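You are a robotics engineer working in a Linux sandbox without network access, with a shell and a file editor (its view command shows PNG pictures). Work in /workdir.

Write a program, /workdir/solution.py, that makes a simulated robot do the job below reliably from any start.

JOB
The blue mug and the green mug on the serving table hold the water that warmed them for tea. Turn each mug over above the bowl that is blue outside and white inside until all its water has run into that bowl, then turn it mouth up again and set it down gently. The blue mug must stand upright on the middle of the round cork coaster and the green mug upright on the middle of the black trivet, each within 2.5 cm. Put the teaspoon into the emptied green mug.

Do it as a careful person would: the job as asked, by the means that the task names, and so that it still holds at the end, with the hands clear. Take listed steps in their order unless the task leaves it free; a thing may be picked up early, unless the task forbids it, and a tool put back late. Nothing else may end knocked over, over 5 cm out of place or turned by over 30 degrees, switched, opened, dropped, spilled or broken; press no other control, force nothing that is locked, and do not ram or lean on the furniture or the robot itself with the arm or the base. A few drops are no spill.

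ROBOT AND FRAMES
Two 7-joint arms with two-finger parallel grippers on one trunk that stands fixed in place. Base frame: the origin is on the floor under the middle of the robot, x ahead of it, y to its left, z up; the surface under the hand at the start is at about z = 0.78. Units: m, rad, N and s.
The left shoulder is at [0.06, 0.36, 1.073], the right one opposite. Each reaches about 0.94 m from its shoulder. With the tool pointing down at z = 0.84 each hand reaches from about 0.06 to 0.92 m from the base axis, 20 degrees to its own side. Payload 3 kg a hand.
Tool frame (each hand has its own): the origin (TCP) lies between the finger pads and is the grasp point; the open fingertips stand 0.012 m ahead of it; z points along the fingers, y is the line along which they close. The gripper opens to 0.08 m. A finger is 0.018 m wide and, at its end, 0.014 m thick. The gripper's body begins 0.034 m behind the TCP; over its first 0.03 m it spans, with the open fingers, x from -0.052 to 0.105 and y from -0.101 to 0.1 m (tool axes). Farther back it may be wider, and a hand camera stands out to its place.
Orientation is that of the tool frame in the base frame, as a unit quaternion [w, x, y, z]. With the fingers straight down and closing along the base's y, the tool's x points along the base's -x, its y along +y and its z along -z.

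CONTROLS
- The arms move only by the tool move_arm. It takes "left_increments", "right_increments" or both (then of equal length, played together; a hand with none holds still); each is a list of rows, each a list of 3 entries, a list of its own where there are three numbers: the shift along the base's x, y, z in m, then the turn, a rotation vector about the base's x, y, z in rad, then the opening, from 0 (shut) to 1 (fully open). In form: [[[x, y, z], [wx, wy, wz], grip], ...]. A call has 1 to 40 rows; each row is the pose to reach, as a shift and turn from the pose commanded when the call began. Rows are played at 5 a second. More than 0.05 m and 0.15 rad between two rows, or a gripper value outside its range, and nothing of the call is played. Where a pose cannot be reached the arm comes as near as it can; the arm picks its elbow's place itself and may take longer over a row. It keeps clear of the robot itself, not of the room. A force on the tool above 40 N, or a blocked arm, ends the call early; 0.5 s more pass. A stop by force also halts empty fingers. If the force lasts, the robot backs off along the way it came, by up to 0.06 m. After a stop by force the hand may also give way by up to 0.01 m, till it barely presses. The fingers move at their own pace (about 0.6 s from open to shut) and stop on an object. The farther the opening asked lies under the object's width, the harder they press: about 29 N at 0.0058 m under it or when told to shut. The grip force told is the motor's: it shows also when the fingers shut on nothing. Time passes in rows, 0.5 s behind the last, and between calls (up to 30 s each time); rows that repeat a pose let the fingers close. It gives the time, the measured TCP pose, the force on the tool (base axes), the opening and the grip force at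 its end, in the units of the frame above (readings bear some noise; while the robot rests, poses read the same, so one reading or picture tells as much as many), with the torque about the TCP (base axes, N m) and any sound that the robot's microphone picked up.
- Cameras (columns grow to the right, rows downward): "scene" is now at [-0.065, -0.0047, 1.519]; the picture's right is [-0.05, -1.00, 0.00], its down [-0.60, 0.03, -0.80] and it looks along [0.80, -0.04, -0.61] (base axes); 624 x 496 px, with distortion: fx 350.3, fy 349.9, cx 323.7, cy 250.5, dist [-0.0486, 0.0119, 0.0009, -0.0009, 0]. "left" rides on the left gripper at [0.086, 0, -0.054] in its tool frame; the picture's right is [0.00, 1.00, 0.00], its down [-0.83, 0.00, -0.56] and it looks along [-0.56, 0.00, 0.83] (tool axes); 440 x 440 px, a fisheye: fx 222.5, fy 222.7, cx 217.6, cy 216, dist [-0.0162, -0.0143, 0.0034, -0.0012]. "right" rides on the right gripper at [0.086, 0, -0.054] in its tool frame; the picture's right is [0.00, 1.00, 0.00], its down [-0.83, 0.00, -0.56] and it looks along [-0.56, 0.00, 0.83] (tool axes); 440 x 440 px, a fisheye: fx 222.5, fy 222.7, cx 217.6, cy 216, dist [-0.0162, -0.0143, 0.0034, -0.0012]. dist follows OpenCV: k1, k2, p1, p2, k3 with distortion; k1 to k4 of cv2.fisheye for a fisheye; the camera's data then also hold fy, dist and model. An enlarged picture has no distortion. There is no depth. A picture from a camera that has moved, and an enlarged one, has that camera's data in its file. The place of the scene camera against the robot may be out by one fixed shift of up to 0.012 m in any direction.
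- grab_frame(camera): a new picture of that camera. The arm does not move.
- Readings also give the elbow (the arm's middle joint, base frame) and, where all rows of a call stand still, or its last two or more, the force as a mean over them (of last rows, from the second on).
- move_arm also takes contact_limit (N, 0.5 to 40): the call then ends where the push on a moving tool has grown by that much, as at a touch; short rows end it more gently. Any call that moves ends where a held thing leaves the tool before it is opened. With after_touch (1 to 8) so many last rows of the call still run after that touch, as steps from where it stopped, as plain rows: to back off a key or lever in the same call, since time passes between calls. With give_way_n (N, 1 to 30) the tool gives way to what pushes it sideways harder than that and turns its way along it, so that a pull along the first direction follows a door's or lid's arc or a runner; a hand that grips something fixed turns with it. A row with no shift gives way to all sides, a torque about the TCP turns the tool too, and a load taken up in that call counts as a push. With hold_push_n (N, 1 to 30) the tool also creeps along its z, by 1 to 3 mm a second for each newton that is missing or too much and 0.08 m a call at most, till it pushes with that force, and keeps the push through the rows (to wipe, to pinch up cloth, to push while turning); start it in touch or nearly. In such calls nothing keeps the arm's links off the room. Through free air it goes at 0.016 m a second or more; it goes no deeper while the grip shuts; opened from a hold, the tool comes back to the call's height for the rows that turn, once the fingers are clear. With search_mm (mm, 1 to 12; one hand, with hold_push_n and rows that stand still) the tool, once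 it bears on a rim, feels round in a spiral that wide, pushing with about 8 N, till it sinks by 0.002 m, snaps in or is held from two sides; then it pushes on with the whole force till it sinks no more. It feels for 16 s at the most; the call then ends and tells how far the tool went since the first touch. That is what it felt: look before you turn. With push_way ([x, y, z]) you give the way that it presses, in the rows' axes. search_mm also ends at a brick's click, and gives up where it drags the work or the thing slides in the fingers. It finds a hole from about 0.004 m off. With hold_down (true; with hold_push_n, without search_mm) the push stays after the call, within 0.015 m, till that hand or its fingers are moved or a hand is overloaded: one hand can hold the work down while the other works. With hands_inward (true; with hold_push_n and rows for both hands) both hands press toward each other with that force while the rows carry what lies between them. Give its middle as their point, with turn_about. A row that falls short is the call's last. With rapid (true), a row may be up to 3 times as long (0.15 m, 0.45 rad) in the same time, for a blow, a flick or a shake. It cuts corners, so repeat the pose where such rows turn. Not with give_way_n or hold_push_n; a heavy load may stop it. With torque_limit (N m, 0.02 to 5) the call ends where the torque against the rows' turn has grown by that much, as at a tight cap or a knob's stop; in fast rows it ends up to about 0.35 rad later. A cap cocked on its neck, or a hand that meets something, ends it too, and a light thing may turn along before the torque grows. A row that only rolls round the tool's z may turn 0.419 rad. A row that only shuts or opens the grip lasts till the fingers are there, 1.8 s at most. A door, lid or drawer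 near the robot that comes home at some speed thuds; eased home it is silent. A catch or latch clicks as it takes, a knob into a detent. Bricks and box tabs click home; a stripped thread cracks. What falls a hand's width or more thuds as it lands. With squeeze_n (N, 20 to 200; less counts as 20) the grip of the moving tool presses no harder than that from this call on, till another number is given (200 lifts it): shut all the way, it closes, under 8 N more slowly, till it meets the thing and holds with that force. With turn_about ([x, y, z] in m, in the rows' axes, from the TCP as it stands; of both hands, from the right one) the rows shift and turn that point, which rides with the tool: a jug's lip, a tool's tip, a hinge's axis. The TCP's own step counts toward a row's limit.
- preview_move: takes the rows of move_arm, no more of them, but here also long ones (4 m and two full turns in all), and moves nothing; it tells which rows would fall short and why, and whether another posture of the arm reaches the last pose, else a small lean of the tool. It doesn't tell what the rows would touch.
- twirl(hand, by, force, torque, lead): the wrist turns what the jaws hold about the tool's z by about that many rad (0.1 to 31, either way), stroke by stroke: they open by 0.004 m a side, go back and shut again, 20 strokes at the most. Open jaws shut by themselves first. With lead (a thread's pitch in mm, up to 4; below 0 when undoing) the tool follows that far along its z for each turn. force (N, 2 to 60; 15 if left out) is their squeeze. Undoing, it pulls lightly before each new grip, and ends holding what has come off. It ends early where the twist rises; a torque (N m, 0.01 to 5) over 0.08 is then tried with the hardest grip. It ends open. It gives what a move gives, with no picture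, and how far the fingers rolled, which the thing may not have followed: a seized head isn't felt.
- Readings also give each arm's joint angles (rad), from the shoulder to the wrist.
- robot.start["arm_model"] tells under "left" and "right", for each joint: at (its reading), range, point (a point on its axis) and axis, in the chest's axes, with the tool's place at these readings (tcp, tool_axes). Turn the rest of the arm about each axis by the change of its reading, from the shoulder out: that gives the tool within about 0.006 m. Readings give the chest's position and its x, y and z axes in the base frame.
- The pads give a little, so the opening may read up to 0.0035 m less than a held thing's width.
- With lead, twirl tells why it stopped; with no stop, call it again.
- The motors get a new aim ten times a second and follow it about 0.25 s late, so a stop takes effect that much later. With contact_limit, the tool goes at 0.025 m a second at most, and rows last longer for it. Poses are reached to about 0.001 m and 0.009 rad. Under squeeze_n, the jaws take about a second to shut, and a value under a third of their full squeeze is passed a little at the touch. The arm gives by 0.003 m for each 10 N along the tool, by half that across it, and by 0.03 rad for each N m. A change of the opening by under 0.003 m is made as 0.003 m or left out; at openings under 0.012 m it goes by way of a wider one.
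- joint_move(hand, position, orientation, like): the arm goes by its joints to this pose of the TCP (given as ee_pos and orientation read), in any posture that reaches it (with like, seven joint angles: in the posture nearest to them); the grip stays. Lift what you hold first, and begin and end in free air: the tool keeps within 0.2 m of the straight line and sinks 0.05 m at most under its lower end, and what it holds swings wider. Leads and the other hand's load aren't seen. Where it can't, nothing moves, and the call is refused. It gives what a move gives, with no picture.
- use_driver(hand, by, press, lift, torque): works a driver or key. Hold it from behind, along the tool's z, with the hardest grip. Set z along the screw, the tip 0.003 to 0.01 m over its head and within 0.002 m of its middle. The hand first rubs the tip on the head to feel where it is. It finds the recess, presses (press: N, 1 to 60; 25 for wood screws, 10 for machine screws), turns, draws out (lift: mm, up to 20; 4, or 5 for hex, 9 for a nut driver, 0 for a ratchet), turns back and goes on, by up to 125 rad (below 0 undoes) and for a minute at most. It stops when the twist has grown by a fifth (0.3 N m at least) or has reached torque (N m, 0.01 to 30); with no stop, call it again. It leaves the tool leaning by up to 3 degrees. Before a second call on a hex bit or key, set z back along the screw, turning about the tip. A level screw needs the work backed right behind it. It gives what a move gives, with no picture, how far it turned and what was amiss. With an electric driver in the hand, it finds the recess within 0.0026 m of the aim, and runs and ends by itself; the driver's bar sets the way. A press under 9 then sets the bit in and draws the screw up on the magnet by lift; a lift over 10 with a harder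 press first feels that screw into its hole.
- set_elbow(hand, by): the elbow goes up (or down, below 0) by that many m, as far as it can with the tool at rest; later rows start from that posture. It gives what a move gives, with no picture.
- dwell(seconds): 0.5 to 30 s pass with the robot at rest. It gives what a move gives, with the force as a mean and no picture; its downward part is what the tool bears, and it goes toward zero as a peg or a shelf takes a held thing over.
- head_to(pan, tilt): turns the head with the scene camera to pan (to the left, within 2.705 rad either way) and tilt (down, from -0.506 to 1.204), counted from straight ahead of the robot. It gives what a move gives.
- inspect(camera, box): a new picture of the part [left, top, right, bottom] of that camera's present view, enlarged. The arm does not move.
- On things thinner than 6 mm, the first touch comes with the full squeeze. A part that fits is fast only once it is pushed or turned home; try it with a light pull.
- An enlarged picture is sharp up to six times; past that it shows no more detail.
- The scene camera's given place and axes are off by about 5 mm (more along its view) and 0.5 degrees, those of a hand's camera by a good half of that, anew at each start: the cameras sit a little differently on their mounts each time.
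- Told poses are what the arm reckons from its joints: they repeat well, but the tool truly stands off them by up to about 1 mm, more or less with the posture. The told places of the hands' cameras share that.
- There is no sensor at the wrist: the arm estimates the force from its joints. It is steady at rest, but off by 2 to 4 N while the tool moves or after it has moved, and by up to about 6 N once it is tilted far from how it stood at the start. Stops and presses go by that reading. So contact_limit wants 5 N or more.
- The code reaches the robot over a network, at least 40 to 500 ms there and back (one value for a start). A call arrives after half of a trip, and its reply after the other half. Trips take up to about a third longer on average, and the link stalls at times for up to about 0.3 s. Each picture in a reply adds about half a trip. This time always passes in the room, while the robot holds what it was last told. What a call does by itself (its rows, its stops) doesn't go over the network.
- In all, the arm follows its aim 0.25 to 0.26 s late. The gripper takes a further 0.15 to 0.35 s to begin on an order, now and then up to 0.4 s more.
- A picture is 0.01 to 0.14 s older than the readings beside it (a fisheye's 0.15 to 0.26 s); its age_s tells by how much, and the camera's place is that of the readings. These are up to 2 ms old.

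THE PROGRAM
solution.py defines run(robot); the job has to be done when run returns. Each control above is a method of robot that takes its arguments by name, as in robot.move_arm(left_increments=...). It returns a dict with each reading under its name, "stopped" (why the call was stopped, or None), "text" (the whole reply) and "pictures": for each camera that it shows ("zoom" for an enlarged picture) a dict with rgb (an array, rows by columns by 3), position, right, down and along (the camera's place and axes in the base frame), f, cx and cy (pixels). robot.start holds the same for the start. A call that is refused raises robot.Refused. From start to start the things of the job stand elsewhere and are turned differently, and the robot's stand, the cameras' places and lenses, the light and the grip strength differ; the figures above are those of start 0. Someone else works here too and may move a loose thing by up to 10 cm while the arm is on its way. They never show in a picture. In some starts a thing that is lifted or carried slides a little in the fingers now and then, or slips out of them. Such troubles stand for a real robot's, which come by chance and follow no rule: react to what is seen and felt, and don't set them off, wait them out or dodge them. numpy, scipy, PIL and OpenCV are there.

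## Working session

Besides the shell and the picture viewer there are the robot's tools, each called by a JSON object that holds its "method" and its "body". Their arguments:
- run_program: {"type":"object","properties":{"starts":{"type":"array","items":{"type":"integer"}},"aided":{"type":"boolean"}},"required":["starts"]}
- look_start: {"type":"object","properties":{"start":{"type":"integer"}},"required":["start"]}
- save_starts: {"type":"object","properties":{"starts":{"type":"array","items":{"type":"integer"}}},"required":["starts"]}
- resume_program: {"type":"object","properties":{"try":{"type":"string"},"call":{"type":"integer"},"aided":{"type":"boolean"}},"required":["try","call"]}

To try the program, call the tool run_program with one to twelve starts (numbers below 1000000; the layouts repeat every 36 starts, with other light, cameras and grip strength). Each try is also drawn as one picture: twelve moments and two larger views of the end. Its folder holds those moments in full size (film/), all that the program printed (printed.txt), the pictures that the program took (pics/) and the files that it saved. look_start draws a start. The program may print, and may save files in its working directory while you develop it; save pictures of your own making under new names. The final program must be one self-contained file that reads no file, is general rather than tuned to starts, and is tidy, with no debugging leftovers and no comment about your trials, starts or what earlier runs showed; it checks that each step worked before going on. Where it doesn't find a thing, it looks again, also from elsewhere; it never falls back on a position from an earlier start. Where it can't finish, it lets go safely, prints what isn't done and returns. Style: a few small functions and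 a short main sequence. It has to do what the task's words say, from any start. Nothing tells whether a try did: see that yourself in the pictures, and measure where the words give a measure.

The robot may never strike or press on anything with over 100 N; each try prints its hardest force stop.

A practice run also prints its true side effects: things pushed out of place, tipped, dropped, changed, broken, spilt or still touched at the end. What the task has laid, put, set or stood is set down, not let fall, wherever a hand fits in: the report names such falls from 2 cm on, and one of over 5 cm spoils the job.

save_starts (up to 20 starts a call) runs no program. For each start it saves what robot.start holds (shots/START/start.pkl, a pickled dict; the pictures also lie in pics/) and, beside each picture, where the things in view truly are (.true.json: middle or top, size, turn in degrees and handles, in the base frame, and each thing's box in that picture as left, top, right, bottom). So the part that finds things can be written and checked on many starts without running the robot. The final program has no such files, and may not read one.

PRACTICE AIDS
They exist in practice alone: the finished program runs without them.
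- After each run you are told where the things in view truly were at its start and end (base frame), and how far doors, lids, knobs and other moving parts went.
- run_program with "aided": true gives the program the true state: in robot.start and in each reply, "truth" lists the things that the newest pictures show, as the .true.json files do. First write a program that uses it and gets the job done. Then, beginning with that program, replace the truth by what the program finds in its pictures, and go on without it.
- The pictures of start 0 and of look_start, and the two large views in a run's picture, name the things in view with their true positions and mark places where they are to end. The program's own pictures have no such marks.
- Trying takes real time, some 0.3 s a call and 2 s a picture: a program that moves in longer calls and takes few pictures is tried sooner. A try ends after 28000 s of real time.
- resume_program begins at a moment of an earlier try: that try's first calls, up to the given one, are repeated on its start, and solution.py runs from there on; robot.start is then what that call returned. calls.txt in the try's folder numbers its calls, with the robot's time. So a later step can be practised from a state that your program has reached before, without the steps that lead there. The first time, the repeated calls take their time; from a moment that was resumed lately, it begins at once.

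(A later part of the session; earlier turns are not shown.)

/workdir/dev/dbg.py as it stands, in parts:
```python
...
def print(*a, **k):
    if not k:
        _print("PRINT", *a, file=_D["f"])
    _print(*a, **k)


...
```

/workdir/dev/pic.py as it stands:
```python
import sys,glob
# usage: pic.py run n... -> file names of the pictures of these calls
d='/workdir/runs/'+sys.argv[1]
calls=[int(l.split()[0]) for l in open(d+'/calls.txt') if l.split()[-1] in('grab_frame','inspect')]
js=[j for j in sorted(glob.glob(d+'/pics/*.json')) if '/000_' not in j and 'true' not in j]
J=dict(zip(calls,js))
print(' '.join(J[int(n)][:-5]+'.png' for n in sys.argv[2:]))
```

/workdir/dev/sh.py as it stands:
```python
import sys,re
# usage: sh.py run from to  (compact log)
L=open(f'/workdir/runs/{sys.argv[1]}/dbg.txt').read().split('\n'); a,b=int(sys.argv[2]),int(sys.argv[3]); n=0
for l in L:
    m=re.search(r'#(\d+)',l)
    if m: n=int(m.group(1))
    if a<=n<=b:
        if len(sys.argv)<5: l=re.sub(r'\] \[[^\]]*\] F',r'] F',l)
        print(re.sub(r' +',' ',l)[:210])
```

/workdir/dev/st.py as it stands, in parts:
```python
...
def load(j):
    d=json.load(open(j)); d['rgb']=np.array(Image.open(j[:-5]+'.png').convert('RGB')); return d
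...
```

{"method": "run_program", "body": {"starts": [41,42,43,44,45,46,47,48,49,50]}}

```text
start 41: the program ran to its end; ended at 290 s after 130 calls; force stops 0; side effects: mug tipped; spilled 59 ml or g; mug was dropped, not set down; something was spilt; mug was let fall 7 cm into its place; picture: runs/035_start41/film.png
truly, at the start (base frame, m): mug middle [0.955, 0.405, 0.827], turned 180.0 degrees; slop bowl middle [0.694, 0.195, 0.814], turned -113.0 degrees; coaster top [0.719, 0.41, 0.786], turned -166.0 degrees; mug middle [0.629, -0.132, 0.827], turned 180.0 degrees; trivet top [0.646, -0.401, 0.798], turned 39.0 degrees; teaspoon middle [0.712, 0.035, 0.787], turned 0.0 degrees; coaster middle [0.719, 0.41, 0.783], turned -166.0 degrees; trivet middle [0.646, -0.401, 0.789], turned 39.0 degrees
truly, at the end (base frame, m): mug middle [0.702, 0.405, 0.833], turned -160.0 degrees; slop bowl middle [0.694, 0.195, 0.814], turned -113.0 degrees; coaster top [0.719, 0.41, 0.786], turned -166.0 degrees; mug middle [0.683, -0.147, 0.836], turned -100.0 degrees; trivet top [0.646, -0.401, 0.798], turned 39.0 degrees; teaspoon middle [0.712, 0.035, 0.787], turned 0.0 degrees; trivet middle [0.646, -0.401, 0.789], turned 39.0 degrees; coaster middle [0.719, 0.41, 0.783], turned -166.0 degrees; sponge middle [0.875, -0.65, 0.796]
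truly, parts that move: kettle lid turns from 0 (shut) to 82 (open) degrees: -0 at the start, -0 to -0 on the way, -0 at the end; kettle switch turns from 0 (shut) to 14 (open) degrees: 0 at the start, 0 to 0 on the way, 0 at the end; left serving table drawer slides from 0 (shut) to 340 (open) mm: 0 at the start, 0 to 0 on the way, 0 at the end; middle serving table drawer slides from 0 (shut) to 340 (open) mm: 0 at the start, 0 to 0 on the way, 0 at the end
Trying to empty the green mug and stand it on the trivet: the green mug has slipped out of the fingers.
Trying to empty the green mug and stand it on the trivet: the green mug is nowhere to be seen.
Trying to empty the green mug and stand it on the trivet: the green mug is nowhere to be seen.
Trying to empty the green mug and stand it on the trivet: the green mug is nowhere to be seen.
Trying to put the teaspoon into the green mug: the green mug is nowhere to be seen.
Trying to put the teaspoon into the green mug: the green mug is nowhere to be seen.
Trying to put the teaspoon into the green mug: the green mug is nowhere to be seen.
Not done: empty the green mug and stand it on the trivet; put the teaspoon into the green mug.

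start 42: the program ran to its end; ended at 276 s after 104 calls; force stops 0; side effects: none; picture: runs/035_start42/film.png
truly, at the start (base frame, m): mug middle [0.948, 0.47, 0.827], turned 180.0 degrees; slop bowl middle [0.86, 0.092, 0.814], turned 134.0 degrees; coaster top [0.721, 0.4, 0.786], turned -78.0 degrees; mug middle [0.772, -0.118, 0.827], turned 180.0 degrees; trivet top [0.683, -0.353, 0.798], turned 2.0 degrees; teaspoon middle [0.655, 0.015, 0.787], turned -126.0 degrees; trivet middle [0.683, -0.353, 0.789], turned 2.0 degrees
truly, at the end (base frame, m): mug middle [0.702, 0.393, 0.833], turned -158.0 degrees; slop bowl middle [0.86, 0.092, 0.814], turned 134.0 degrees; mug middle [0.664, -0.345, 0.845], turned 162.0 degrees; teaspoon middle [0.67, -0.337, 0.867], turned -61.0 degrees; coaster middle [0.721, 0.4, 0.783], turned -78.0 degrees; trivet middle [0.683, -0.353, 0.789], turned 2.0 degrees; sponge middle [0.925, -0.65, 0.796]
truly, parts that move: kettle switch turns from 0 (shut) to 14 (open) degrees: 0 at the start, 0 to 0 on the way, 0 at the end; kettle lid turns from 0 (shut) to 82 (open) degrees: -0 at the start, -0 to -0 on the way, -0 at the end; left serving table drawer slides from 0 (shut) to 340 (open) mm: 0 at the start, 0 to 0 on the way, 0 at the end; middle serving table drawer slides from 0 (shut) to 340 (open) mm: 0 at the start, 0 to 0 on the way, 0 at the end
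Done.

start 43: the program ran to its end; ended at 338 s after 131 calls; force stops 0; side effects: none; picture: runs/035_start43/film.png
truly, at the start (base frame, m): mug middle [0.814, 0.342, 0.827], turned 180.0 degrees; slop bowl middle [0.87, -0.065, 0.814], turned -4.0 degrees; coaster top [0.614, 0.24, 0.786], turned 23.0 degrees; mug middle [0.706, -0.112, 0.827], turned 180.0 degrees; trivet top [0.653, -0.329, 0.798], turned 71.0 degrees; teaspoon middle [0.645, 0.032, 0.787], turned 87.0 degrees; trivet middle [0.653, -0.329, 0.789], turned 71.0 degrees; tea bag middle [0.834, -0.234, 0.784]; coaster middle [0.614, 0.24, 0.783], turned 23.0 degrees; tea bag middle [0.833, -0.172, 0.784]; tumbler middle [0.91, -0.205, 0.826], turned -90.0 degrees
truly, at the end (base frame, m): mug middle [0.595, 0.238, 0.833], turned -176.0 degrees; slop bowl middle [0.87, -0.065, 0.814], turned -4.0 degrees; mug middle [0.633, -0.32, 0.845], turned 159.0 degrees; trivet top [0.653, -0.329, 0.798], turned 71.0 degrees; teaspoon middle [0.648, -0.343, 0.866], turned 88.0 degrees; trivet middle [0.653, -0.329, 0.789], turned 71.0 degrees; sponge middle [0.875, -0.65, 0.796]
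truly, parts that move: kettle switch turns from 0 (shut) to 14 (open) degrees: 0 at the start, 0 to 0 on the way, 0 at the end; kettle lid turns from 0 (shut) to 82 (open) degrees: -0 at the start, -0 to -0 on the way, -0 at the end; left serving table drawer slides from 0 (shut) to 340 (open) mm: 0 at the start, 0 to 0 on the way, 0 at the end; middle serving table drawer slides from 0 (shut) to 340 (open) mm: 0 at the start, 0 to 0 on the way, 0 at the end
Trying to put the teaspoon into the green mug: the teaspoon has slipped out of the fingers.
Done.

start 44: the program ran to its end; ended at 267 s after 107 calls; force stops 0; side effects: none; picture: runs/035_start44/film.png
truly, at the start (base frame, m): mug middle [0.868, 0.318, 0.827], turned 180.0 degrees; slop bowl middle [0.836, 0.085, 0.814], turned -35.0 degrees; coaster top [0.626, 0.327, 0.786], turned 26.0 degrees; mug middle [0.666, -0.091, 0.827], turned 180.0 degrees; trivet top [0.641, -0.301, 0.798], turned -4.0 degrees; teaspoon middle [0.593, 0.049, 0.787], turned 95.0 degrees; trivet middle [0.641, -0.301, 0.789], turned -4.0 degrees
truly, at the end (base frame, m): mug middle [0.607, 0.324, 0.833], turned -164.0 degrees; slop bowl middle [0.836, 0.085, 0.814], turned -35.0 degrees; mug middle [0.623, -0.295, 0.845], turned 173.0 degrees; trivet top [0.641, -0.301, 0.798], turned -4.0 degrees; teaspoon middle [0.634, -0.316, 0.868], turned 82.0 degrees; sponge middle [0.875, -0.6, 0.796]; coaster middle [0.626, 0.327, 0.783], turned 26.0 degrees; trivet middle [0.641, -0.301, 0.789], turned -4.0 degrees
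truly, parts that move: kettle switch turns from 0 (shut) to 14 (open) degrees: 0 at the start, 0 to 0 on the way, 0 at the end; kettle lid turns from 0 (shut) to 82 (open) degrees: -0 at the start, -0 to -0 on the way, -0 at the end; left serving table drawer slides from 0 (shut) to 340 (open) mm: 0 at the start, 0 to 0 on the way, 0 at the end; middle serving table drawer slides from 0 (shut) to 340 (open) mm: 0 at the start, 0 to 0 on the way, 0 at the end
Done.

start 45: the program ran to its end; ended at 287 s after 108 calls; force stops 0; side effects: none; picture: runs/035_start45/film.png
truly, at the start (base frame, m): mug middle [0.94, 0.347, 0.827], turned 180.0 degrees; slop bowl middle [0.855, 0.144, 0.814], turned 174.0 degrees; coaster top [0.674, 0.412, 0.786], turned 94.0 degrees; mug middle [0.744, -0.164, 0.827], turned 180.0 degrees; trivet top [0.693, -0.443, 0.798], turned -36.0 degrees; teaspoon middle [0.645, -0.06, 0.787], turned 85.0 degrees
truly, at the end (base frame, m): mug middle [0.657, 0.404, 0.833], turned -154.0 degrees; slop bowl middle [0.855, 0.144, 0.814], turned 174.0 degrees; mug middle [0.676, -0.435, 0.845], turned 162.0 degrees; trivet top [0.693, -0.443, 0.798], turned -36.0 degrees; teaspoon middle [0.701, -0.455, 0.866], turned 120.0 degrees; trivet middle [0.693, -0.443, 0.789], turned -36.0 degrees; coaster middle [0.674, 0.412, 0.783], turned 94.0 degrees; sponge middle [0.925, -0.65, 0.796]
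truly, parts that move: kettle switch turns from 0 (shut) to 14 (open) degrees: 0 at the start, 0 to 0 on the way, 0 at the end; kettle lid turns from 0 (shut) to 82 (open) degrees: -0 at the start, -0 to -0 on the way, -0 at the end; left serving table drawer slides from 0 (shut) to 340 (open) mm: 0 at the start, 0 to 0 on the way, 0 at the end; middle serving table drawer slides from 0 (shut) to 340 (open) mm: 0 at the start, 0 to 0 on the way, 0 at the end
Done.

start 46: the program ran to its end; ended at 268 s after 108 calls; force stops 0; side effects: none; picture: runs/035_start46/film.png
truly, at the start (base frame, m): mug middle [0.686, 0.392, 0.827], turned 180.0 degrees; slop bowl middle [0.847, 0.177, 0.814], turned -113.0 degrees; coaster top [0.63, 0.26, 0.786], turned 180.0 degrees; mug middle [0.628, -0.096, 0.827], turned 180.0 degrees; trivet top [0.67, -0.347, 0.798], turned -3.0 degrees; teaspoon middle [0.596, 0.137, 0.787], turned 38.0 degrees; coaster middle [0.63, 0.26, 0.783], turned 180.0 degrees; trivet middle [0.67, -0.347, 0.789], turned -3.0 degrees; tea bag middle [0.834, -0.184, 0.784]; tea bag middle [0.833, -0.122, 0.784]; tumbler middle [0.91, -0.155, 0.826], turned -90.0 degrees
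truly, at the end (base frame, m): mug middle [0.614, 0.257, 0.833], turned -161.0 degrees; slop bowl middle [0.847, 0.177, 0.814], turned -113.0 degrees; coaster top [0.63, 0.26, 0.786], turned -180.0 degrees; mug middle [0.651, -0.342, 0.845], turned 170.0 degrees; teaspoon middle [0.664, -0.329, 0.866], turned -72.0 degrees; trivet middle [0.67, -0.347, 0.789], turned -3.0 degrees; sponge middle [0.875, -0.6, 0.796]
truly, parts that move: left serving table drawer slides from 0 (shut) to 340 (open) mm: 0 at the start, 0 to 0 on the way, 0 at the end; kettle switch turns from 0 (shut) to 14 (open) degrees: 0 at the start, 0 to 0 on the way, 0 at the end; kettle lid turns from 0 (shut) to 82 (open) degrees: -0 at the start, -0 to -0 on the way, -0 at the end; middle serving table drawer slides from 0 (shut) to 340 (open) mm: 0 at the start, 0 to 0 on the way, 0 at the end
Done.

start 47: the program ran to its end; ended at 652 s after 258 calls; force stops 0; side effects: mug tipped; spilled 60 ml or g; slop bowl was pushed out of place; something was spilt; picture: runs/035_start47/film.png
truly, at the start (base frame, m): mug middle [0.921, 0.131, 0.827], turned 180.0 degrees; slop bowl middle [0.75, 0.205, 0.814], turned -23.0 degrees; coaster top [0.736, 0.4, 0.786], turned -88.0 degrees; mug middle [0.681, -0.176, 0.827], turned 180.0 degrees; trivet top [0.643, -0.429, 0.798], turned 175.0 degrees; teaspoon middle [0.758, 0.036, 0.787], turned 4.0 degrees; trivet middle [0.643, -0.429, 0.789], turned 175.0 degrees; tea bag middle [0.834, -0.234, 0.784]; tea bag middle [0.833, -0.172, 0.784]; coaster middle [0.736, 0.4, 0.783], turned -88.0 degrees
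truly, at the end (base frame, m): mug middle [0.856, 0.097, 0.827], turned 169.0 degrees; slop bowl middle [0.811, 0.188, 0.814], turned -71.0 degrees; coaster top [0.736, 0.4, 0.786], turned -88.0 degrees; mug middle [0.664, -0.071, 0.811], turned 92.0 degrees; trivet top [0.643, -0.429, 0.798], turned 175.0 degrees; teaspoon middle [0.758, 0.036, 0.787], turned 4.0 degrees; trivet middle [0.643, -0.429, 0.789], turned 175.0 degrees; coaster middle [0.736, 0.4, 0.783], turned -88.0 degrees; sponge middle [0.875, -0.65, 0.796]
truly, parts that move: left serving table drawer slides from 0 (shut) to 340 (open) mm: 0 at the start, 0 to 0 on the way, 0 at the end; kettle switch turns from 0 (shut) to 14 (open) degrees: 0 at the start, 0 to 0 on the way, 0 at the end; kettle lid turns from 0 (shut) to 82 (open) degrees: -0 at the start, -0 to -0 on the way, -0 at the end; middle serving table drawer slides from 0 (shut) to 340 (open) mm: 0 at the start, 0 to 0 on the way, 0 at the end
Trying to empty the blue mug and stand it on the coaster: the blue mug has slid in the fingers.
Trying to empty the blue mug and stand it on the coaster: the blue mug has slid in the fingers.
Trying to empty the blue mug and stand it on the coaster: the fingers met something on their way to the blue mug.
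Trying to empty the blue mug and stand it on the coaster: the fingers missed the blue mug.
Trying to empty the blue mug and stand it on the coaster: the fingers missed the blue mug.
Trying to empty the blue mug and stand it on the coaster: the fingers missed the blue mug.
Trying to empty the blue mug and stand it on the coaster: the fingers missed the blue mug.
Trying to empty the blue mug and stand it on the coaster: the fingers missed the blue mug.
Trying to empty the green mug and stand it on the trivet: the mug does not show in the hand.
Trying to empty the green mug and stand it on the trivet: the green mug is nowhere to be seen.
Trying to empty the green mug and stand it on the trivet: the green mug is nowhere to be seen.
Trying to empty the green mug and stand it on the trivet: the green mug is nowhere to be seen.
Trying to put the teaspoon into the green mug: the green mug is nowhere to be seen.
Trying to put the teaspoon into the green mug: the green mug is nowhere to be seen.
Trying to put the teaspoon into the green mug: the green mug is nowhere to be seen.
Not done: empty the blue mug and stand it on the coaster; empty the green mug and stand it on the trivet; put the teaspoon into the green mug.

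start 48: the program ran to its end; ended at 267 s after 107 calls; force stops 0; side effects: none; picture: runs/035_start48/film.png
truly, at the start (base frame, m): mug middle [0.756, 0.367, 0.827], turned 180.0 degrees; slop bowl middle [0.876, 0.093, 0.814], turned -45.0 degrees; coaster top [0.644, 0.242, 0.786], turned -15.0 degrees; mug middle [0.644, -0.157, 0.827], turned 180.0 degrees; trivet top [0.705, -0.468, 0.798], turned 136.0 degrees; teaspoon middle [0.732, 0.044, 0.787], turned 86.0 degrees; coaster middle [0.644, 0.242, 0.783], turned -15.0 degrees
truly, at the end (base frame, m): mug middle [0.626, 0.238, 0.833], turned -164.0 degrees; slop bowl middle [0.876, 0.093, 0.814], turned -45.0 degrees; coaster top [0.644, 0.242, 0.786], turned -15.0 degrees; mug middle [0.686, -0.459, 0.845], turned 163.0 degrees; trivet top [0.705, -0.468, 0.798], turned 136.0 degrees; teaspoon middle [0.703, -0.446, 0.867], turned -81.0 degrees; trivet middle [0.705, -0.468, 0.789], turned 136.0 degrees; sponge middle [0.925, -0.65, 0.796]
truly, parts that move: left serving table drawer slides from 0 (shut) to 340 (open) mm: 0 at the start, 0 to 0 on the way, 0 at the end; kettle switch turns from 0 (shut) to 14 (open) degrees: 0 at the start, 0 to 0 on the way, 0 at the end; kettle lid turns from 0 (shut) to 82 (open) degrees: -0 at the start, -0 to -0 on the way, -0 at the end; middle serving table drawer slides from 0 (shut) to 340 (open) mm: 0 at the start, 0 to 0 on the way, 0 at the end
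Done.

start 49: the program ran to its end; ended at 347 s after 134 calls; force stops 0; side effects: none; picture: runs/035_start49/film.png
truly, at the start (base frame, m): mug middle [0.858, 0.387, 0.827], turned 180.0 degrees; slop bowl middle [0.951, 0.069, 0.814], turned -16.0 degrees; coaster top [0.781, 0.26, 0.786], turned 10.0 degrees; mug middle [0.732, -0.15, 0.827], turned 180.0 degrees; trivet top [0.741, -0.306, 0.798], turned 0.0 degrees; teaspoon middle [0.703, 0.009, 0.787], turned 100.0 degrees
truly, at the end (base frame, m): mug middle [0.763, 0.258, 0.833], turned -168.0 degrees; slop bowl middle [0.952, 0.067, 0.814], turned -18.0 degrees; coaster top [0.781, 0.26, 0.786], turned 10.0 degrees; mug middle [0.721, -0.304, 0.845], turned 169.0 degrees; teaspoon middle [0.75, -0.32, 0.867], turned 130.0 degrees; trivet middle [0.741, -0.306, 0.789], turned 0.0 degrees
truly, parts that move: left serving table drawer slides from 0 (shut) to 340 (open) mm: 0 at the start, 0 to 0 on the way, 0 at the end; kettle switch turns from 0 (shut) to 14 (open) degrees: 0 at the start, 0 to 0 on the way, 0 at the end; kettle lid turns from 0 (shut) to 82 (open) degrees: -0 at the start, -0 to -0 on the way, -0 at the end; middle serving table drawer slides from 0 (shut) to 340 (open) mm: 0 at the start, 0 to 0 on the way, 0 at the end
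Trying to empty the green mug and stand it on the trivet: the mug does not show in the hand.
Done.

start 50: the program ran to its end; ended at 288 s after 108 calls; force stops 0; side effects: none; picture: runs/035_start50/film.png
truly, at the start (base frame, m): mug middle [0.784, 0.3, 0.827], turned 180.0 degrees; slop bowl middle [0.88, 0.125, 0.814], turned 97.0 degrees; coaster top [0.71, 0.455, 0.786], turned -84.0 degrees; mug middle [0.646, -0.197, 0.827], turned 180.0 degrees; trivet top [0.616, -0.372, 0.798], turned 91.0 degrees; teaspoon middle [0.711, -0.076, 0.787], turned 62.0 degrees; trivet middle [0.616, -0.372, 0.789], turned 91.0 degrees
truly, at the end (base frame, m): mug middle [0.694, 0.447, 0.833], turned -147.0 degrees; slop bowl middle [0.88, 0.125, 0.814], turned 97.0 degrees; mug middle [0.595, -0.365, 0.845], turned 164.0 degrees; teaspoon middle [0.604, -0.354, 0.867], turned -59.0 degrees; coaster middle [0.71, 0.455, 0.783], turned -84.0 degrees; trivet middle [0.616, -0.372, 0.789], turned 91.0 degrees; sponge middle [0.875, -0.6, 0.796]
truly, parts that move: kettle switch turns from 0 (shut) to 14 (open) degrees: 0 at the start, 0 to 0 on the way, 0 at the end; left serving table drawer slides from 0 (shut) to 340 (open) mm: 0 at the start, 0 to 0 on the way, 0 at the end; kettle lid turns from 0 (shut) to 82 (open) degrees: -0 at the start, -0 to -0 on the way, -0 at the end; middle serving table drawer slides from 0 (shut) to 340 (open) mm: 0 at the start, 0 to 0 on the way, 0 at the end
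Done.
```

```bash
cd /workdir/dev; python3 sh.py 035_start47 8 110 | grep -v "find \(coaster\|trivet\|teaspoon\|green\)" | cut -c1-170
```

```text
 #8 33s joint l 0 [0.7 0.138 1.08 ] F [ 2. 1.2 -2.1] op 0.08 0.1 
 #9 36s move_ l 9 [0.863 0.138 0.969] F [-0.8 1.7 0.1] op 0.0441 0.1 
 #10 find blue mug 0.92 [0.942 0.131 0.78 ] h 0 
 look blue mug off 35.6 heading 0.2
 #11 38s move_ l 9 [0.851 0.13 0.871] F [ 1.6 2.2 -0.2] op 0.0441 0.0 
 #12 find blue mug 0.86 [0.941 0.131 0.78 ] h 0 
 look blue mug off 1.5 heading -0.1
 #13 41s move_ l 11 [0.87 0.131 0.837] F [-1. -1.2 0. ] op 0.0441 0.1 
 #14 43s move_ l 4 [0.87 0.131 0.837] F [-1.4 -1.3 0.1] op 0.0139 21.1 
 #15 46s move_ l 12 [0.87 0.131 0.947] F [ 1. 2. -4.3] op 0.0139 20.5 
 #16 held blue mug tcp [-71.346 0.597 57.23 ] dip 49.6 tilt 10 h -0 
 #17 49s move_ l 11 [0.701 0.208 0.942] F [-0.9 -0.6 -2.6] op 0.0139 21.4 
 plan room 0.37 cost -0.25 [-0.142 0.801 -0.247 1.236 2.94 0.684 2.691 0.003]
 #18 56s move_ l 10 [0.706 0.251 0.947] F [ 1.7 -1.7 -2.2] op 0.0139 20.2 
 #19 held blue mug tcp [-71.833 1.112 58.185] dip 41.0 tilt 18 h 17 
 #19 find bowl 0.49 [0.752 0.203 0.78 ] h 0 
 look bowl off 27.4 heading 0.0
 #20 59s move_ l 9 [0.711 0.217 0.942] F [-0.3 1.6 -4.8] op 0.0139 20.6 
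 plan room 0.38 cost -0.26 [-0.026 0.622 -0.04 1.291 2.798 0.254 2.7 0. ]
 #21 67s move_ l 12 [0.681 0.249 0.95 ] F [ 1.3 -0.5 -3.6] op 0.0139 21.0 
 #22 held blue mug tcp [-72.755 0.919 58.131] dip 20.9 tilt 25 h 14 
PRINT Trying to empty the blue mug and stand it on the coaster: the blue mug has slid in the fingers.
 #23 70s move_ l 14 [0.868 0.131 0.976] F [-0.5 2.1 -3.3] op 0.0135 21.4 
 #24 held blue mug tcp [-73.342 0.254 57.7 ] dip -5.2 tilt 27 h -0 
 #25 75s move_ l 11 [0.89 0.132 0.899] F [-1.5 1.5 -2.2] op 0.0139 21.1 
 #26 held blue mug tcp [-73.342 0.254 57.7 ] dip -5.2 tilt 17 h -0 
 #27 77s move_ l 5 [0.89 0.131 0.884] F [0. 3.6 4.7] op 0.0139 20.5 
 #28 78s move_ l 17 [0.889 0.131 0.883] F [1.4 3. 2. ] op 0.0139 21.3 STOP stopped in row 4 (left hand): the force on the tool changed by as much as was asked; the comman
 #29 80s move_ l 4 [0.89 0.131 0.883] F [0.8 2.1 0.8] op 0.0279 0.0 
 #30 82s move_ l 7 [0.831 0.131 0.896] F [-1.5 1.4 0.3] op 0.0279 0.1 
 #31 84s move_ l 10 [0.7 0.131 1.08 ] F [-0.4 2.2 0.4] op 0.0439 0.1 
 #32 88s joint l 0 [0.6 0.6 1.08] F [ 2.3 1.2 -0.4] op 0.0439 0.1 
 #37 find bowl 0.79 [0.778 0.212 0.78 ] h 0 
 #37 find bowl 0.79 [0.779 0.212 0.78 ] h 0 
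 #37 find blue mug 0.96 [0.952 0.139 0.78 ] h 0 
 #37 find blue mug 0.95 [0.952 0.139 0.78 ] h 0 
SURVEY unseen [] ['blue mug 330', 'green mug 266']
 plan room 0.17 cost 0.27 [-0.085 1.188 0.996 -0.205 1.214 2.836 0.433 2.7 0.011]
 #38 110s joint l 0 [0.7 0.138 1.08 ] F [ 0.1 3.2 -0.8] op 0.0439 0.1 
 #39 113s move_ l 8 [0.837 0.14 0.968] F [-1.3 -0.4 0.2] op 0.0439 0.1 
 #40 find blue mug 0.89 [0.917 0.131 0.78 ] h 0 
 look blue mug off 35.7 heading -0.4
 #41 116s move_ l 11 [0.831 0.131 0.875] F [1.3 1.8 0.5] op 0.0439 0.1 
 #42 find blue mug 0.97 [0.916 0.131 0.78 ] h 0 
 look blue mug off 1.5 heading -1.4
 #43 119s move_ l 11 [0.846 0.133 0.837] F [ 0.1 -1.5 1.3] op 0.0439 0.1 
 #44 121s move_ l 4 [0.846 0.133 0.837] F [-0.4 -1.6 1.4] op 0.0139 20.9 
 #45 124s move_ l 12 [0.845 0.132 0.947] F [-1. 1.5 -4. ] op 0.0139 21.1 
 #46 held blue mug tcp [-69.721 0.478 55.004] dip 51.7 tilt 16 h -1 
 #47 127s move_ l 13 [0.708 0.209 0.94 ] F [ 1.2 0.1 -3.6] op 0.0139 21.1 
 plan room 0.39 cost -0.24 [-0.096 0.924 -0.36 1.201 2.838 0.18 2.672 0.001]
 #48 135s move_ l 10 [0.709 0.243 0.944] F [-0.3 -1.4 -2.6] op 0.0139 21.1 
 #49 held blue mug tcp [-73.253 0.947 63.236] dip 45.2 tilt 17 h 22 
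 #49 find bowl 0.42 [0.752 0.204 0.78 ] h 0 
 #49 find bowl 0.42 [0.752 0.204 0.78 ] h 0 
 look bowl off 27.6 heading 0.0
 #50 138s move_ l 9 [0.718 0.211 0.94 ] F [-0.4 2.3 -3.8] op 0.0139 21.2 
 plan room 0.35 cost -0.26 [-0.01 0.557 0.191 1.267 2.79 0.571 2.7 0. ]
 #51 147s move_ l 14 [0.684 0.251 0.954] F [ 0.2 0.8 -2.8] op 0.0139 21.3 
 #52 held blue mug tcp [-71.654 0.32 59.234] dip 15.2 tilt 31 h 15 
PRINT Trying to empty the blue mug and stand it on the coaster: the blue mug has slid in the fingers.
 #53 151s move_ l 14 [0.849 0.133 0.987] F [-1.1 1. -2.8] op 0.0139 21.0 
 #54 held blue mug tcp [-71.654 0.32 59.234] dip 15.2 tilt 5 h -1 
 #55 157s move_ l 15 [0.849 0.133 0.887] F [-1. 2.3 -0.2] op 0.0139 20.8 STOP stopped in row 15 (left hand): the force on the tool changed by as much as was asked; the co
 #56 held blue mug tcp [-71.654 0.32 59.234] dip 15.2 tilt 4 h -1 
 #57 159s move_ l 6 [0.849 0.132 0.887] F [-1.6 2.3 -0.2] op 0.0139 21.0 STOP stopped in row 3 (left hand): the force on the tool changed by as much as was asked; the com
 #58 160s move_ l 29 [0.849 0.133 0.887] F [-0.9 2.5 -0.6] op 0.0139 21.9 STOP stopped in row 4 (left hand): the force on the tool changed by as much as was asked; the co
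 #59 162s move_ l 4 [0.849 0.132 0.887] F [-1.1 1.1 0. ] op 0.0279 0.6 
 #60 164s move_ l 7 [0.793 0.135 0.907] F [ 0.9 2. -0.2] op 0.0279 0.0 
 #61 166s move_ l 9 [0.7 0.134 1.08 ] F [-1. 0. -1.9] op 0.0439 0.0 
 #62 170s joint l 0 [0.6 0.6 1.08] F [ 0.7 -2.1 -1. ] op 0.0439 0.0 
 #67 find bowl 0.78 [0.777 0.212 0.78 ] h 0 
 #67 find bowl 0.78 [0.778 0.212 0.78 ] h 0 
 #67 find blue mug 0.97 [0.9 0.141 0.78 ] h 0 
 #67 find blue mug 0.96 [0.901 0.141 0.78 ] h 0 
SURVEY unseen [] ['blue mug 301', 'green mug 267']
 plan room 0.17 cost 0.28 [ 0.197 1.2 0.927 -0.027 1.173 2.798 0.413 2.659 0.009]
 #68 193s joint l 0 [0.7 0.143 1.081] F [1.3 1.6 0.2] op 0.0439 0.0 
 #69 195s move_ l 7 [0.787 0.144 0.968] F [1.8 2.6 0. ] op 0.0439 0.0 
 #70 find blue mug 0.90 [0.868 0.134 0.78 ] h 0 
 look blue mug off 33.5 heading 1.3
 #71 198s move_ l 11 [0.782 0.131 0.874] F [ 1. 1.8 -0.6] op 0.0439 0.0 
 #72 find blue mug 0.99 [0.868 0.134 0.78 ] h 0 
 look blue mug off 0.7 heading 0.8
 #73 201s move_ l 11 [0.791 0.133 0.851] F [ 1. 1.3 -0.8] op 0.0441 0.4 STOP stopped in row 9 (left hand): the force on the tool changed by as much as was asked; the comm
PRINT Trying to empty the blue mug and stand it on the coaster: the fingers met something on their way to the blue mug.
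 #74 202s move_ l 4 [0.791 0.133 0.851] F [ 1.1 1.3 -1. ] op 0.0441 0.5 
 #75 204s move_ l 7 [0.771 0.132 0.906] F [-0.1 -0.5 -2.8] op 0.0439 0.1 
 #76 206s move_ l 9 [0.7 0.132 1.08 ] F [ 0.1 0.9 -2.8] op 0.0439 0.0 
 #77 210s joint l 0 [0.6 0.6 1.08] F [ 0.1 1.2 -0.7] op 0.0439 0.1 
 #82 find bowl 0.78 [0.78 0.209 0.78 ] h 0 
 #82 find bowl 0.77 [0.78 0.21 0.78] h 0 
 #82 find blue mug 0.96 [0.901 0.141 0.78 ] h 0 
 #82 find blue mug 0.96 [0.901 0.141 0.78 ] h 0 
SURVEY unseen [] ['blue mug 301', 'green mug 267']
 plan room 0.16 cost 0.26 [ 0.144 1.191 1. -0.029 1.175 2.8 0.398 2.622 0.003]
 #83 234s joint l 0 [0.7 0.139 1.08 ] F [-1.4 2.2 -1. ] op 0.0439 0.1 
 #84 236s move_ l 7 [0.787 0.139 0.969] F [-1.3 -0.1 0.4] op 0.0439 0.0 
 #85 find blue mug 0.94 [0.868 0.134 0.78 ] h 0 
 look blue mug off 33.7 heading 0.8
 #86 239s move_ l 11 [0.783 0.133 0.874] F [-1. 1.7 0.5] op 0.0439 0.1 
 #87 find blue mug 0.97 [0.867 0.134 0.78 ] h 0 
 look blue mug off 0.7 heading 0.3
 #88 242s move_ l 11 [0.796 0.134 0.838] F [-0.8 0.9 2.6] op 0.0441 0.3 
 #89 248s move_ l 4 [0.796 0.133 0.838] F [-0.9 0.5 3.5] op 0.0243 20.8 
PRINT Trying to empty the blue mug and stand it on the coaster: the fingers missed the blue mug.
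 #90 250s move_ l 4 [0.796 0.134 0.837] F [-0.4 1.5 0.2] op 0.0384 0.0 
 #91 252s move_ l 7 [0.774 0.134 0.893] F [ 0.8 0.9 -0.2] op 0.0384 0.0 
 #92 255s move_ l 9 [0.699 0.134 1.08 ] F [ 0.6 0.6 -0.8] op 0.0443 0.1 
 #93 258s joint l 0 [0.6 0.6 1.08] F [-0.1 0.1 1.1] op 0.0443 0.2 
 #98 find bowl 0.79 [0.819 0.215 0.78 ] h 0 
 #98 find bowl 0.78 [0.82 0.215 0.78 ] h 0 
 #98 find blue mug 0.97 [0.904 0.133 0.78 ] h 0 
 #98 find blue mug 0.96 [0.904 0.133 0.78 ] h 0 
SURVEY unseen [] ['blue mug 310', 'green mug 267']
 plan room 0.17 cost 0.21 [0.026 1.066 0.669 0.29 1.306 2.758 0.873 2.666 0.002]
 #99 281s joint l 0 [0.7 0.132 1.08 ] F [-0.4 2.1 -0.7] op 0.0443 0.1 
 #100 283s move_ l 7 [0.79 0.132 0.968] F [-1.9 0.3 0.8] op 0.0443 0.1 
 #101 find blue mug 0.85 [0.87 0.126 0.78 ] h 0 
 look blue mug off 34.2 heading -1.0
 #102 286s move_ l 9 [0.78 0.128 0.872] F [-1.2 1.5 1.2] op 0.0443 0.1 
 #103 find blue mug 0.78 [0.869 0.125 0.78 ] h 0 
 look blue mug off 0.8 heading -1.3
 #104 289s move_ l 11 [0.799 0.126 0.838] F [-2. 1. 0.6] op 0.0443 0.1 
 #105 295s move_ l 4 [0.799 0.127 0.838] F [-1. 0. 3.] op 0.0243 20.6 
PRINT Trying to empty the blue mug and stand it on the coaster: the fingers missed the blue mug.
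 #106 297s move_ l 4 [0.799 0.127 0.838] F [0.1 0.9 0.3] op 0.0384 0.0 
 #107 299s move_ l 7 [0.77 0.127 0.89 ] F [-1.1 2. -2.7] op 0.0384 0.1 
 #108 301s move_ l 9 [0.7 0.127 1.08 ] F [-0.8 0.8 -1.6] op 0.0445 0.0 
 #109 304s joint l 0 [0.6 0.6 1.08] F [-0.8 1.6 -2.2] op 0.0445 0.0 
```

```bash
cd /workdir/dev; python3 sh.py 035_start41 8 64 | grep -v "find \(coaster\|trivet\|teaspoon\)" | cut -c1-170
```

```text
 #8 31s joint l 0 [0.7 0.421 1.08 ] F [ 1.4 1.2 -0.1] op 0.08 0.0 
 #9 33s move_ l 9 [0.859 0.42 0.968] F [-1.4 -0.7 0.6] op 0.0441 0.1 
 #10 find blue mug 0.96 [0.976 0.405 0.78 ] h 0 
 look blue mug off 15.1 heading -0.2
 #11 36s move_ l 9 [0.88 0.406 0.845] F [ 0.6 -0.6 -0.5] op 0.0441 0.1 
 #12 find blue mug 0.74 [0.975 0.405 0.78 ] h 0 
 look blue mug off 0.7 heading -0.1
 #13 39s move_ l 11 [0.91 0.405 0.818] F [-1.3 -1.8 0.2] op 0.0441 0.1 
 #14 40s move_ l 4 [0.91 0.405 0.819] F [ 0.9 -1.3 3.2] op 0.0139 43.8 
 #15 44s move_ l 12 [0.91 0.405 0.927] F [ 0.4 -1.1 -6.1] op 0.0139 43.8 
 #16 held blue mug tcp [-65.642 0.619 39.693] dip 41.3 tilt 1 h 0 
 #17 48s move_ l 19 [0.617 0.211 0.925] F [ 1.9 0.5 -2. ] op 0.0139 44.0 
 plan room 0.36 cost -0.24 [ 0.037 0.69 -0.092 1.438 2.755 0.181 2.642 0. ]
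 #18 55s move_ l 10 [0.618 0.256 0.934] F [ 0. -0.3 -3.8] op 0.0139 44.0 
 #19 held blue mug tcp [-65.345 0.869 39.13 ] dip 41.0 tilt 17 h 11 
 #19 find bowl 0.52 [0.695 0.194 0.78 ] h 0 
 look bowl off 15.1 heading 0.0
 #20 61s move_ l 23 [0.655 0.282 0.962] F [ 0.7 -1.2 -3.5] op 0.0139 43.6 
 #21 66s move_ l 23 [0.637 0.197 0.992] F [ 2. 0.6 -4.3] op 0.0139 43.7 
 #23 75s move_ l 27 [0.627 0.212 0.924] F [ 2.5 1.4 -4. ] op 0.0139 43.4 
 #24 held blue mug tcp [-65.258 1.874 39.936] dip 37.6 tilt 4 h 25 
 plan room 0.35 cost 0.03 [-0.037 0.281]
 #25 78s move_ l 7 [0.722 0.291 0.934] F [-0.2 -0.7 -3.3] op 0.0139 44.1 
 #26 held blue mug tcp [-65.539 1.839 40.408] dip 37.7 tilt 0 h 22 
 look coaster off 15.0 heading 0.0
 #27 81s move_ l 8 [0.658 0.39 0.935] F [ 1.9 -1.5 -4.3] op 0.0139 44.1 
 #28 held blue mug tcp [-65.862 0.843 40.752] dip 37.6 tilt 0 h 20 
 #29 85s move_ l 11 [0.659 0.39 0.857] F [ 1.2 -0.6 -1.2] op 0.0139 44.4 
 #30 held blue mug tcp [-65.231 1.17 40.181] dip 37.5 tilt 0 h 20 
 #31 87s move_ l 5 [0.659 0.39 0.838] F [ 0.3 1.1 -2.8] op 0.0139 44.3 
 #32 90s move_ l 15 [0.659 0.389 0.826] F [ 0.1 0.2 -1. ] op 0.0139 43.8 STOP stopped in row 10 (left hand): the force on the tool changed by as much as was asked; the co
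 #33 91s move_ l 4 [0.659 0.389 0.826] F [0.2 0.2 0.6] op 0.0277 0.1 
 #34 93s move_ l 7 [0.614 0.373 0.862] F [ 1. -1.6 0.3] op 0.0277 0.1 
 #35 96s move_ l 10 [0.614 0.373 1.079] F [ 2.3 0.1 -1. ] op 0.0439 0.0 
 #36 98s joint l 0 [0.6 0.6 1.08] F [ 3.5 -2.9 -1.3] op 0.0439 0.0 
 #41 find bowl 0.89 [0.689 0.208 0.78 ] h 0 
 #41 find bowl 0.88 [0.689 0.208 0.78 ] h 0 
 #41 find blue mug 0.76 [0.716 0.426 0.786] h 0 
 #41 find green mug 0.99 [ 0.64 -0.122 0.78 ] h 0 
 #41 find green mug 0.99 [ 0.64 -0.122 0.78 ] h 0 
SURVEY unseen ['coaster'] ['blue mug 15', 'green mug 268']
 plan room 0.24 cost -0.11 [ 0.26 0.568 -0.677 0.231 2.027 2.777 0.147 2.604 0.027]
 #42 121s joint r 0 [ 0.527 -0.122 1.081] F [-1.8 1.4 2.3] op 0.08 0.0 
 #43 123s move_ r 6 [ 0.526 -0.121 0.968] F [ 0.3 -0.4 0.8] op 0.0441 0.0 
 #44 find green mug 0.99 [ 0.649 -0.132 0.78 ] h 0 
 look green mug off 13.7 heading 0.0
 #45 125s move_ r 10 [ 0.55 -0.133 0.84 ] F [-1.4 0.4 0.4] op 0.0441 0.1 
 #46 find green mug 0.93 [ 0.649 -0.131 0.78 ] h 0 
 look green mug off 0.8 heading 0.4
 #47 128s move_ r 11 [ 0.583 -0.131 0.818] F [-1.1 1.1 1.7] op 0.0441 0.1 
 #48 130s move_ r 4 [ 0.584 -0.132 0.818] F [-0.8 1. 1.2] op 0.0139 44.0 
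 #49 133s move_ r 12 [ 0.585 -0.132 0.928] F [-1.3 2.6 0.6] op 0.0 32.4 STOP stopped in row 12 (right hand): the held thing left the tool; the commanded pose is now the m
PRINT Trying to empty the green mug and stand it on the trivet: the green mug has slipped out of the fingers.
 #50 135s move_ r 4 [ 0.585 -0.132 0.928] F [-1.4 2.5 0.5] op 0.0141 0.0 
 #51 137s move_ r 7 [ 0.534 -0.132 0.96 ] F [-0.4 -0.8 -0.5] op 0.0141 0.1 
 #52 139s move_ r 7 [ 0.533 -0.132 1.081] F [0.3 1.3 1.9] op 0.0441 0.0 
 #53 142s joint r 0 [ 0.6 -0.6 1.08] F [-1.9 0.9 1.6] op 0.0441 0.0 
 #58 find bowl 0.89 [0.689 0.208 0.78 ] h 0 
 #58 find bowl 0.88 [0.689 0.208 0.78 ] h 0 
 #58 find blue mug 0.76 [0.716 0.426 0.786] h 0 
 #59 155s joint l 0 [0.6 0.219 1.08 ] F [1.9 2.2 1.3] op 0.0439 0.2 
 #61 157s joint l 0 [0.6 0.601 1.079] F [ 0.4 -1.5 0.2] op 0.0439 0.1 
 #62 160s joint r 0 [ 0.601 -0.22 1.08 ] F [-2.1 0. 0.5] op 0.0441 0.0 
 #64 162s joint r 0 [ 0.6 -0.601 1.08 ] F [0.5 4. 1.2] op 0.0441 0.0 
SURVEY unseen ['coaster', 'green mug'] ['blue mug 15', 'green mug 259']
PRINT Trying to empty the green mug and stand it on the trivet: the green mug is nowhere to be seen.
```

```bash
cd /workdir; python3 - <<'E'
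import json,glob
for f in sorted(glob.glob('shots/*/pics/000_scene.true.json'))[:3]+glob.glob('start0/pics/*scene.true.json'):
    d=json.load(open(f))
    for t in (d if isinstance(d,list) else d.get('things',d)):
        if t['name'] in('mug','slop bowl'): print(t)
E
ls runs/035_start41/film; cd dev; python3 pic.py 035_start41 46 16
```

```text
{'name': 'mug', 'centre': [0.823, 0.312, 0.827], 'size': [0.116, 0.078, 0.095], 'yaw': 180.0, 'tilt': 0, 'foot_top_z': [0.78, 0.875], 'handles': [[0.77, 0.312, 0.835]], 'box': [194, 233, 225, 270]}
{'name': 'slop bowl', 'centre': [0.804, -0.01, 0.814], 'size': [0.15, 0.148, 0.068], 'yaw': 93.0, 'tilt': 0, 'foot_top_z': [0.78, 0.848], 'box': [286, 238, 334, 275]}
{'name': 'mug', 'centre': [0.705, -0.154, 0.827], 'size': [0.116, 0.078, 0.095], 'yaw': 180.0, 'tilt': 0, 'foot_top_z': [0.78, 0.875], 'handles': [[0.651, -0.154, 0.835]], 'box': [345, 251, 374, 291]}
{'name': 'mug', 'centre': [0.739, 0.273, 0.827], 'size': [0.116, 0.078, 0.095], 'yaw': 180.0, 'tilt': 0, 'foot_top_z': [0.78, 0.875], 'handles': [[0.686, 0.273, 0.835]], 'box': [173, 230, 207, 270]}
{'name': 'slop bowl', 'centre': [0.856, 0.029, 0.814], 'size': [0.15, 0.148, 0.068], 'yaw': 68.0, 'tilt': 0, 'foot_top_z': [0.78, 0.848], 'box': [248, 207, 295, 243]}
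{'name': 'mug', 'centre': [0.599, -0.187, 0.827], 'size': [0.116, 0.078, 0.095], 'yaw': 180.0, 'tilt': 0, 'foot_top_z': [0.78, 0.875], 'handles': [[0.545, -0.187, 0.835]], 'box': [337, 248, 366, 291]}
{'name': 'mug', 'centre': [0.686, 0.392, 0.827], 'size': [0.116, 0.078, 0.095], 'yaw': 180.0, 'tilt': 0, 'foot_top_z': [0.78, 0.875], 'handles': [[0.632, 0.392, 0.835]], 'box': [183, 245, 212, 277]}
{'name': 'slop bowl', 'centre': [0.847, 0.177, 0.814], 'size': [0.15, 0.148, 0.068], 'yaw': -113.0, 'tilt': 0, 'foot_top_z': [0.78, 0.848], 'box': [238, 221, 273, 248]}
{'name': 'mug', 'centre': [0.628, -0.096, 0.827], 'size': [0.116, 0.078, 0.095], 'yaw': 180.0, 'tilt': 0, 'foot_top_z': [0.78, 0.875], 'handles': [[0.574, -0.096, 0.835]], 'box': [314, 244, 336, 276]}
00_0s.png
01_31s.png
02_55s.png
03_75s.png
04_93s.png
05_121s.png
06_155s.png
07_176s.png
08_198s.png
09_229s.png
10_264s.png
11_290s.png
/workdir/runs/035_start41/pics/059_right.png /workdir/runs/035_start41/pics/020_left.png
```

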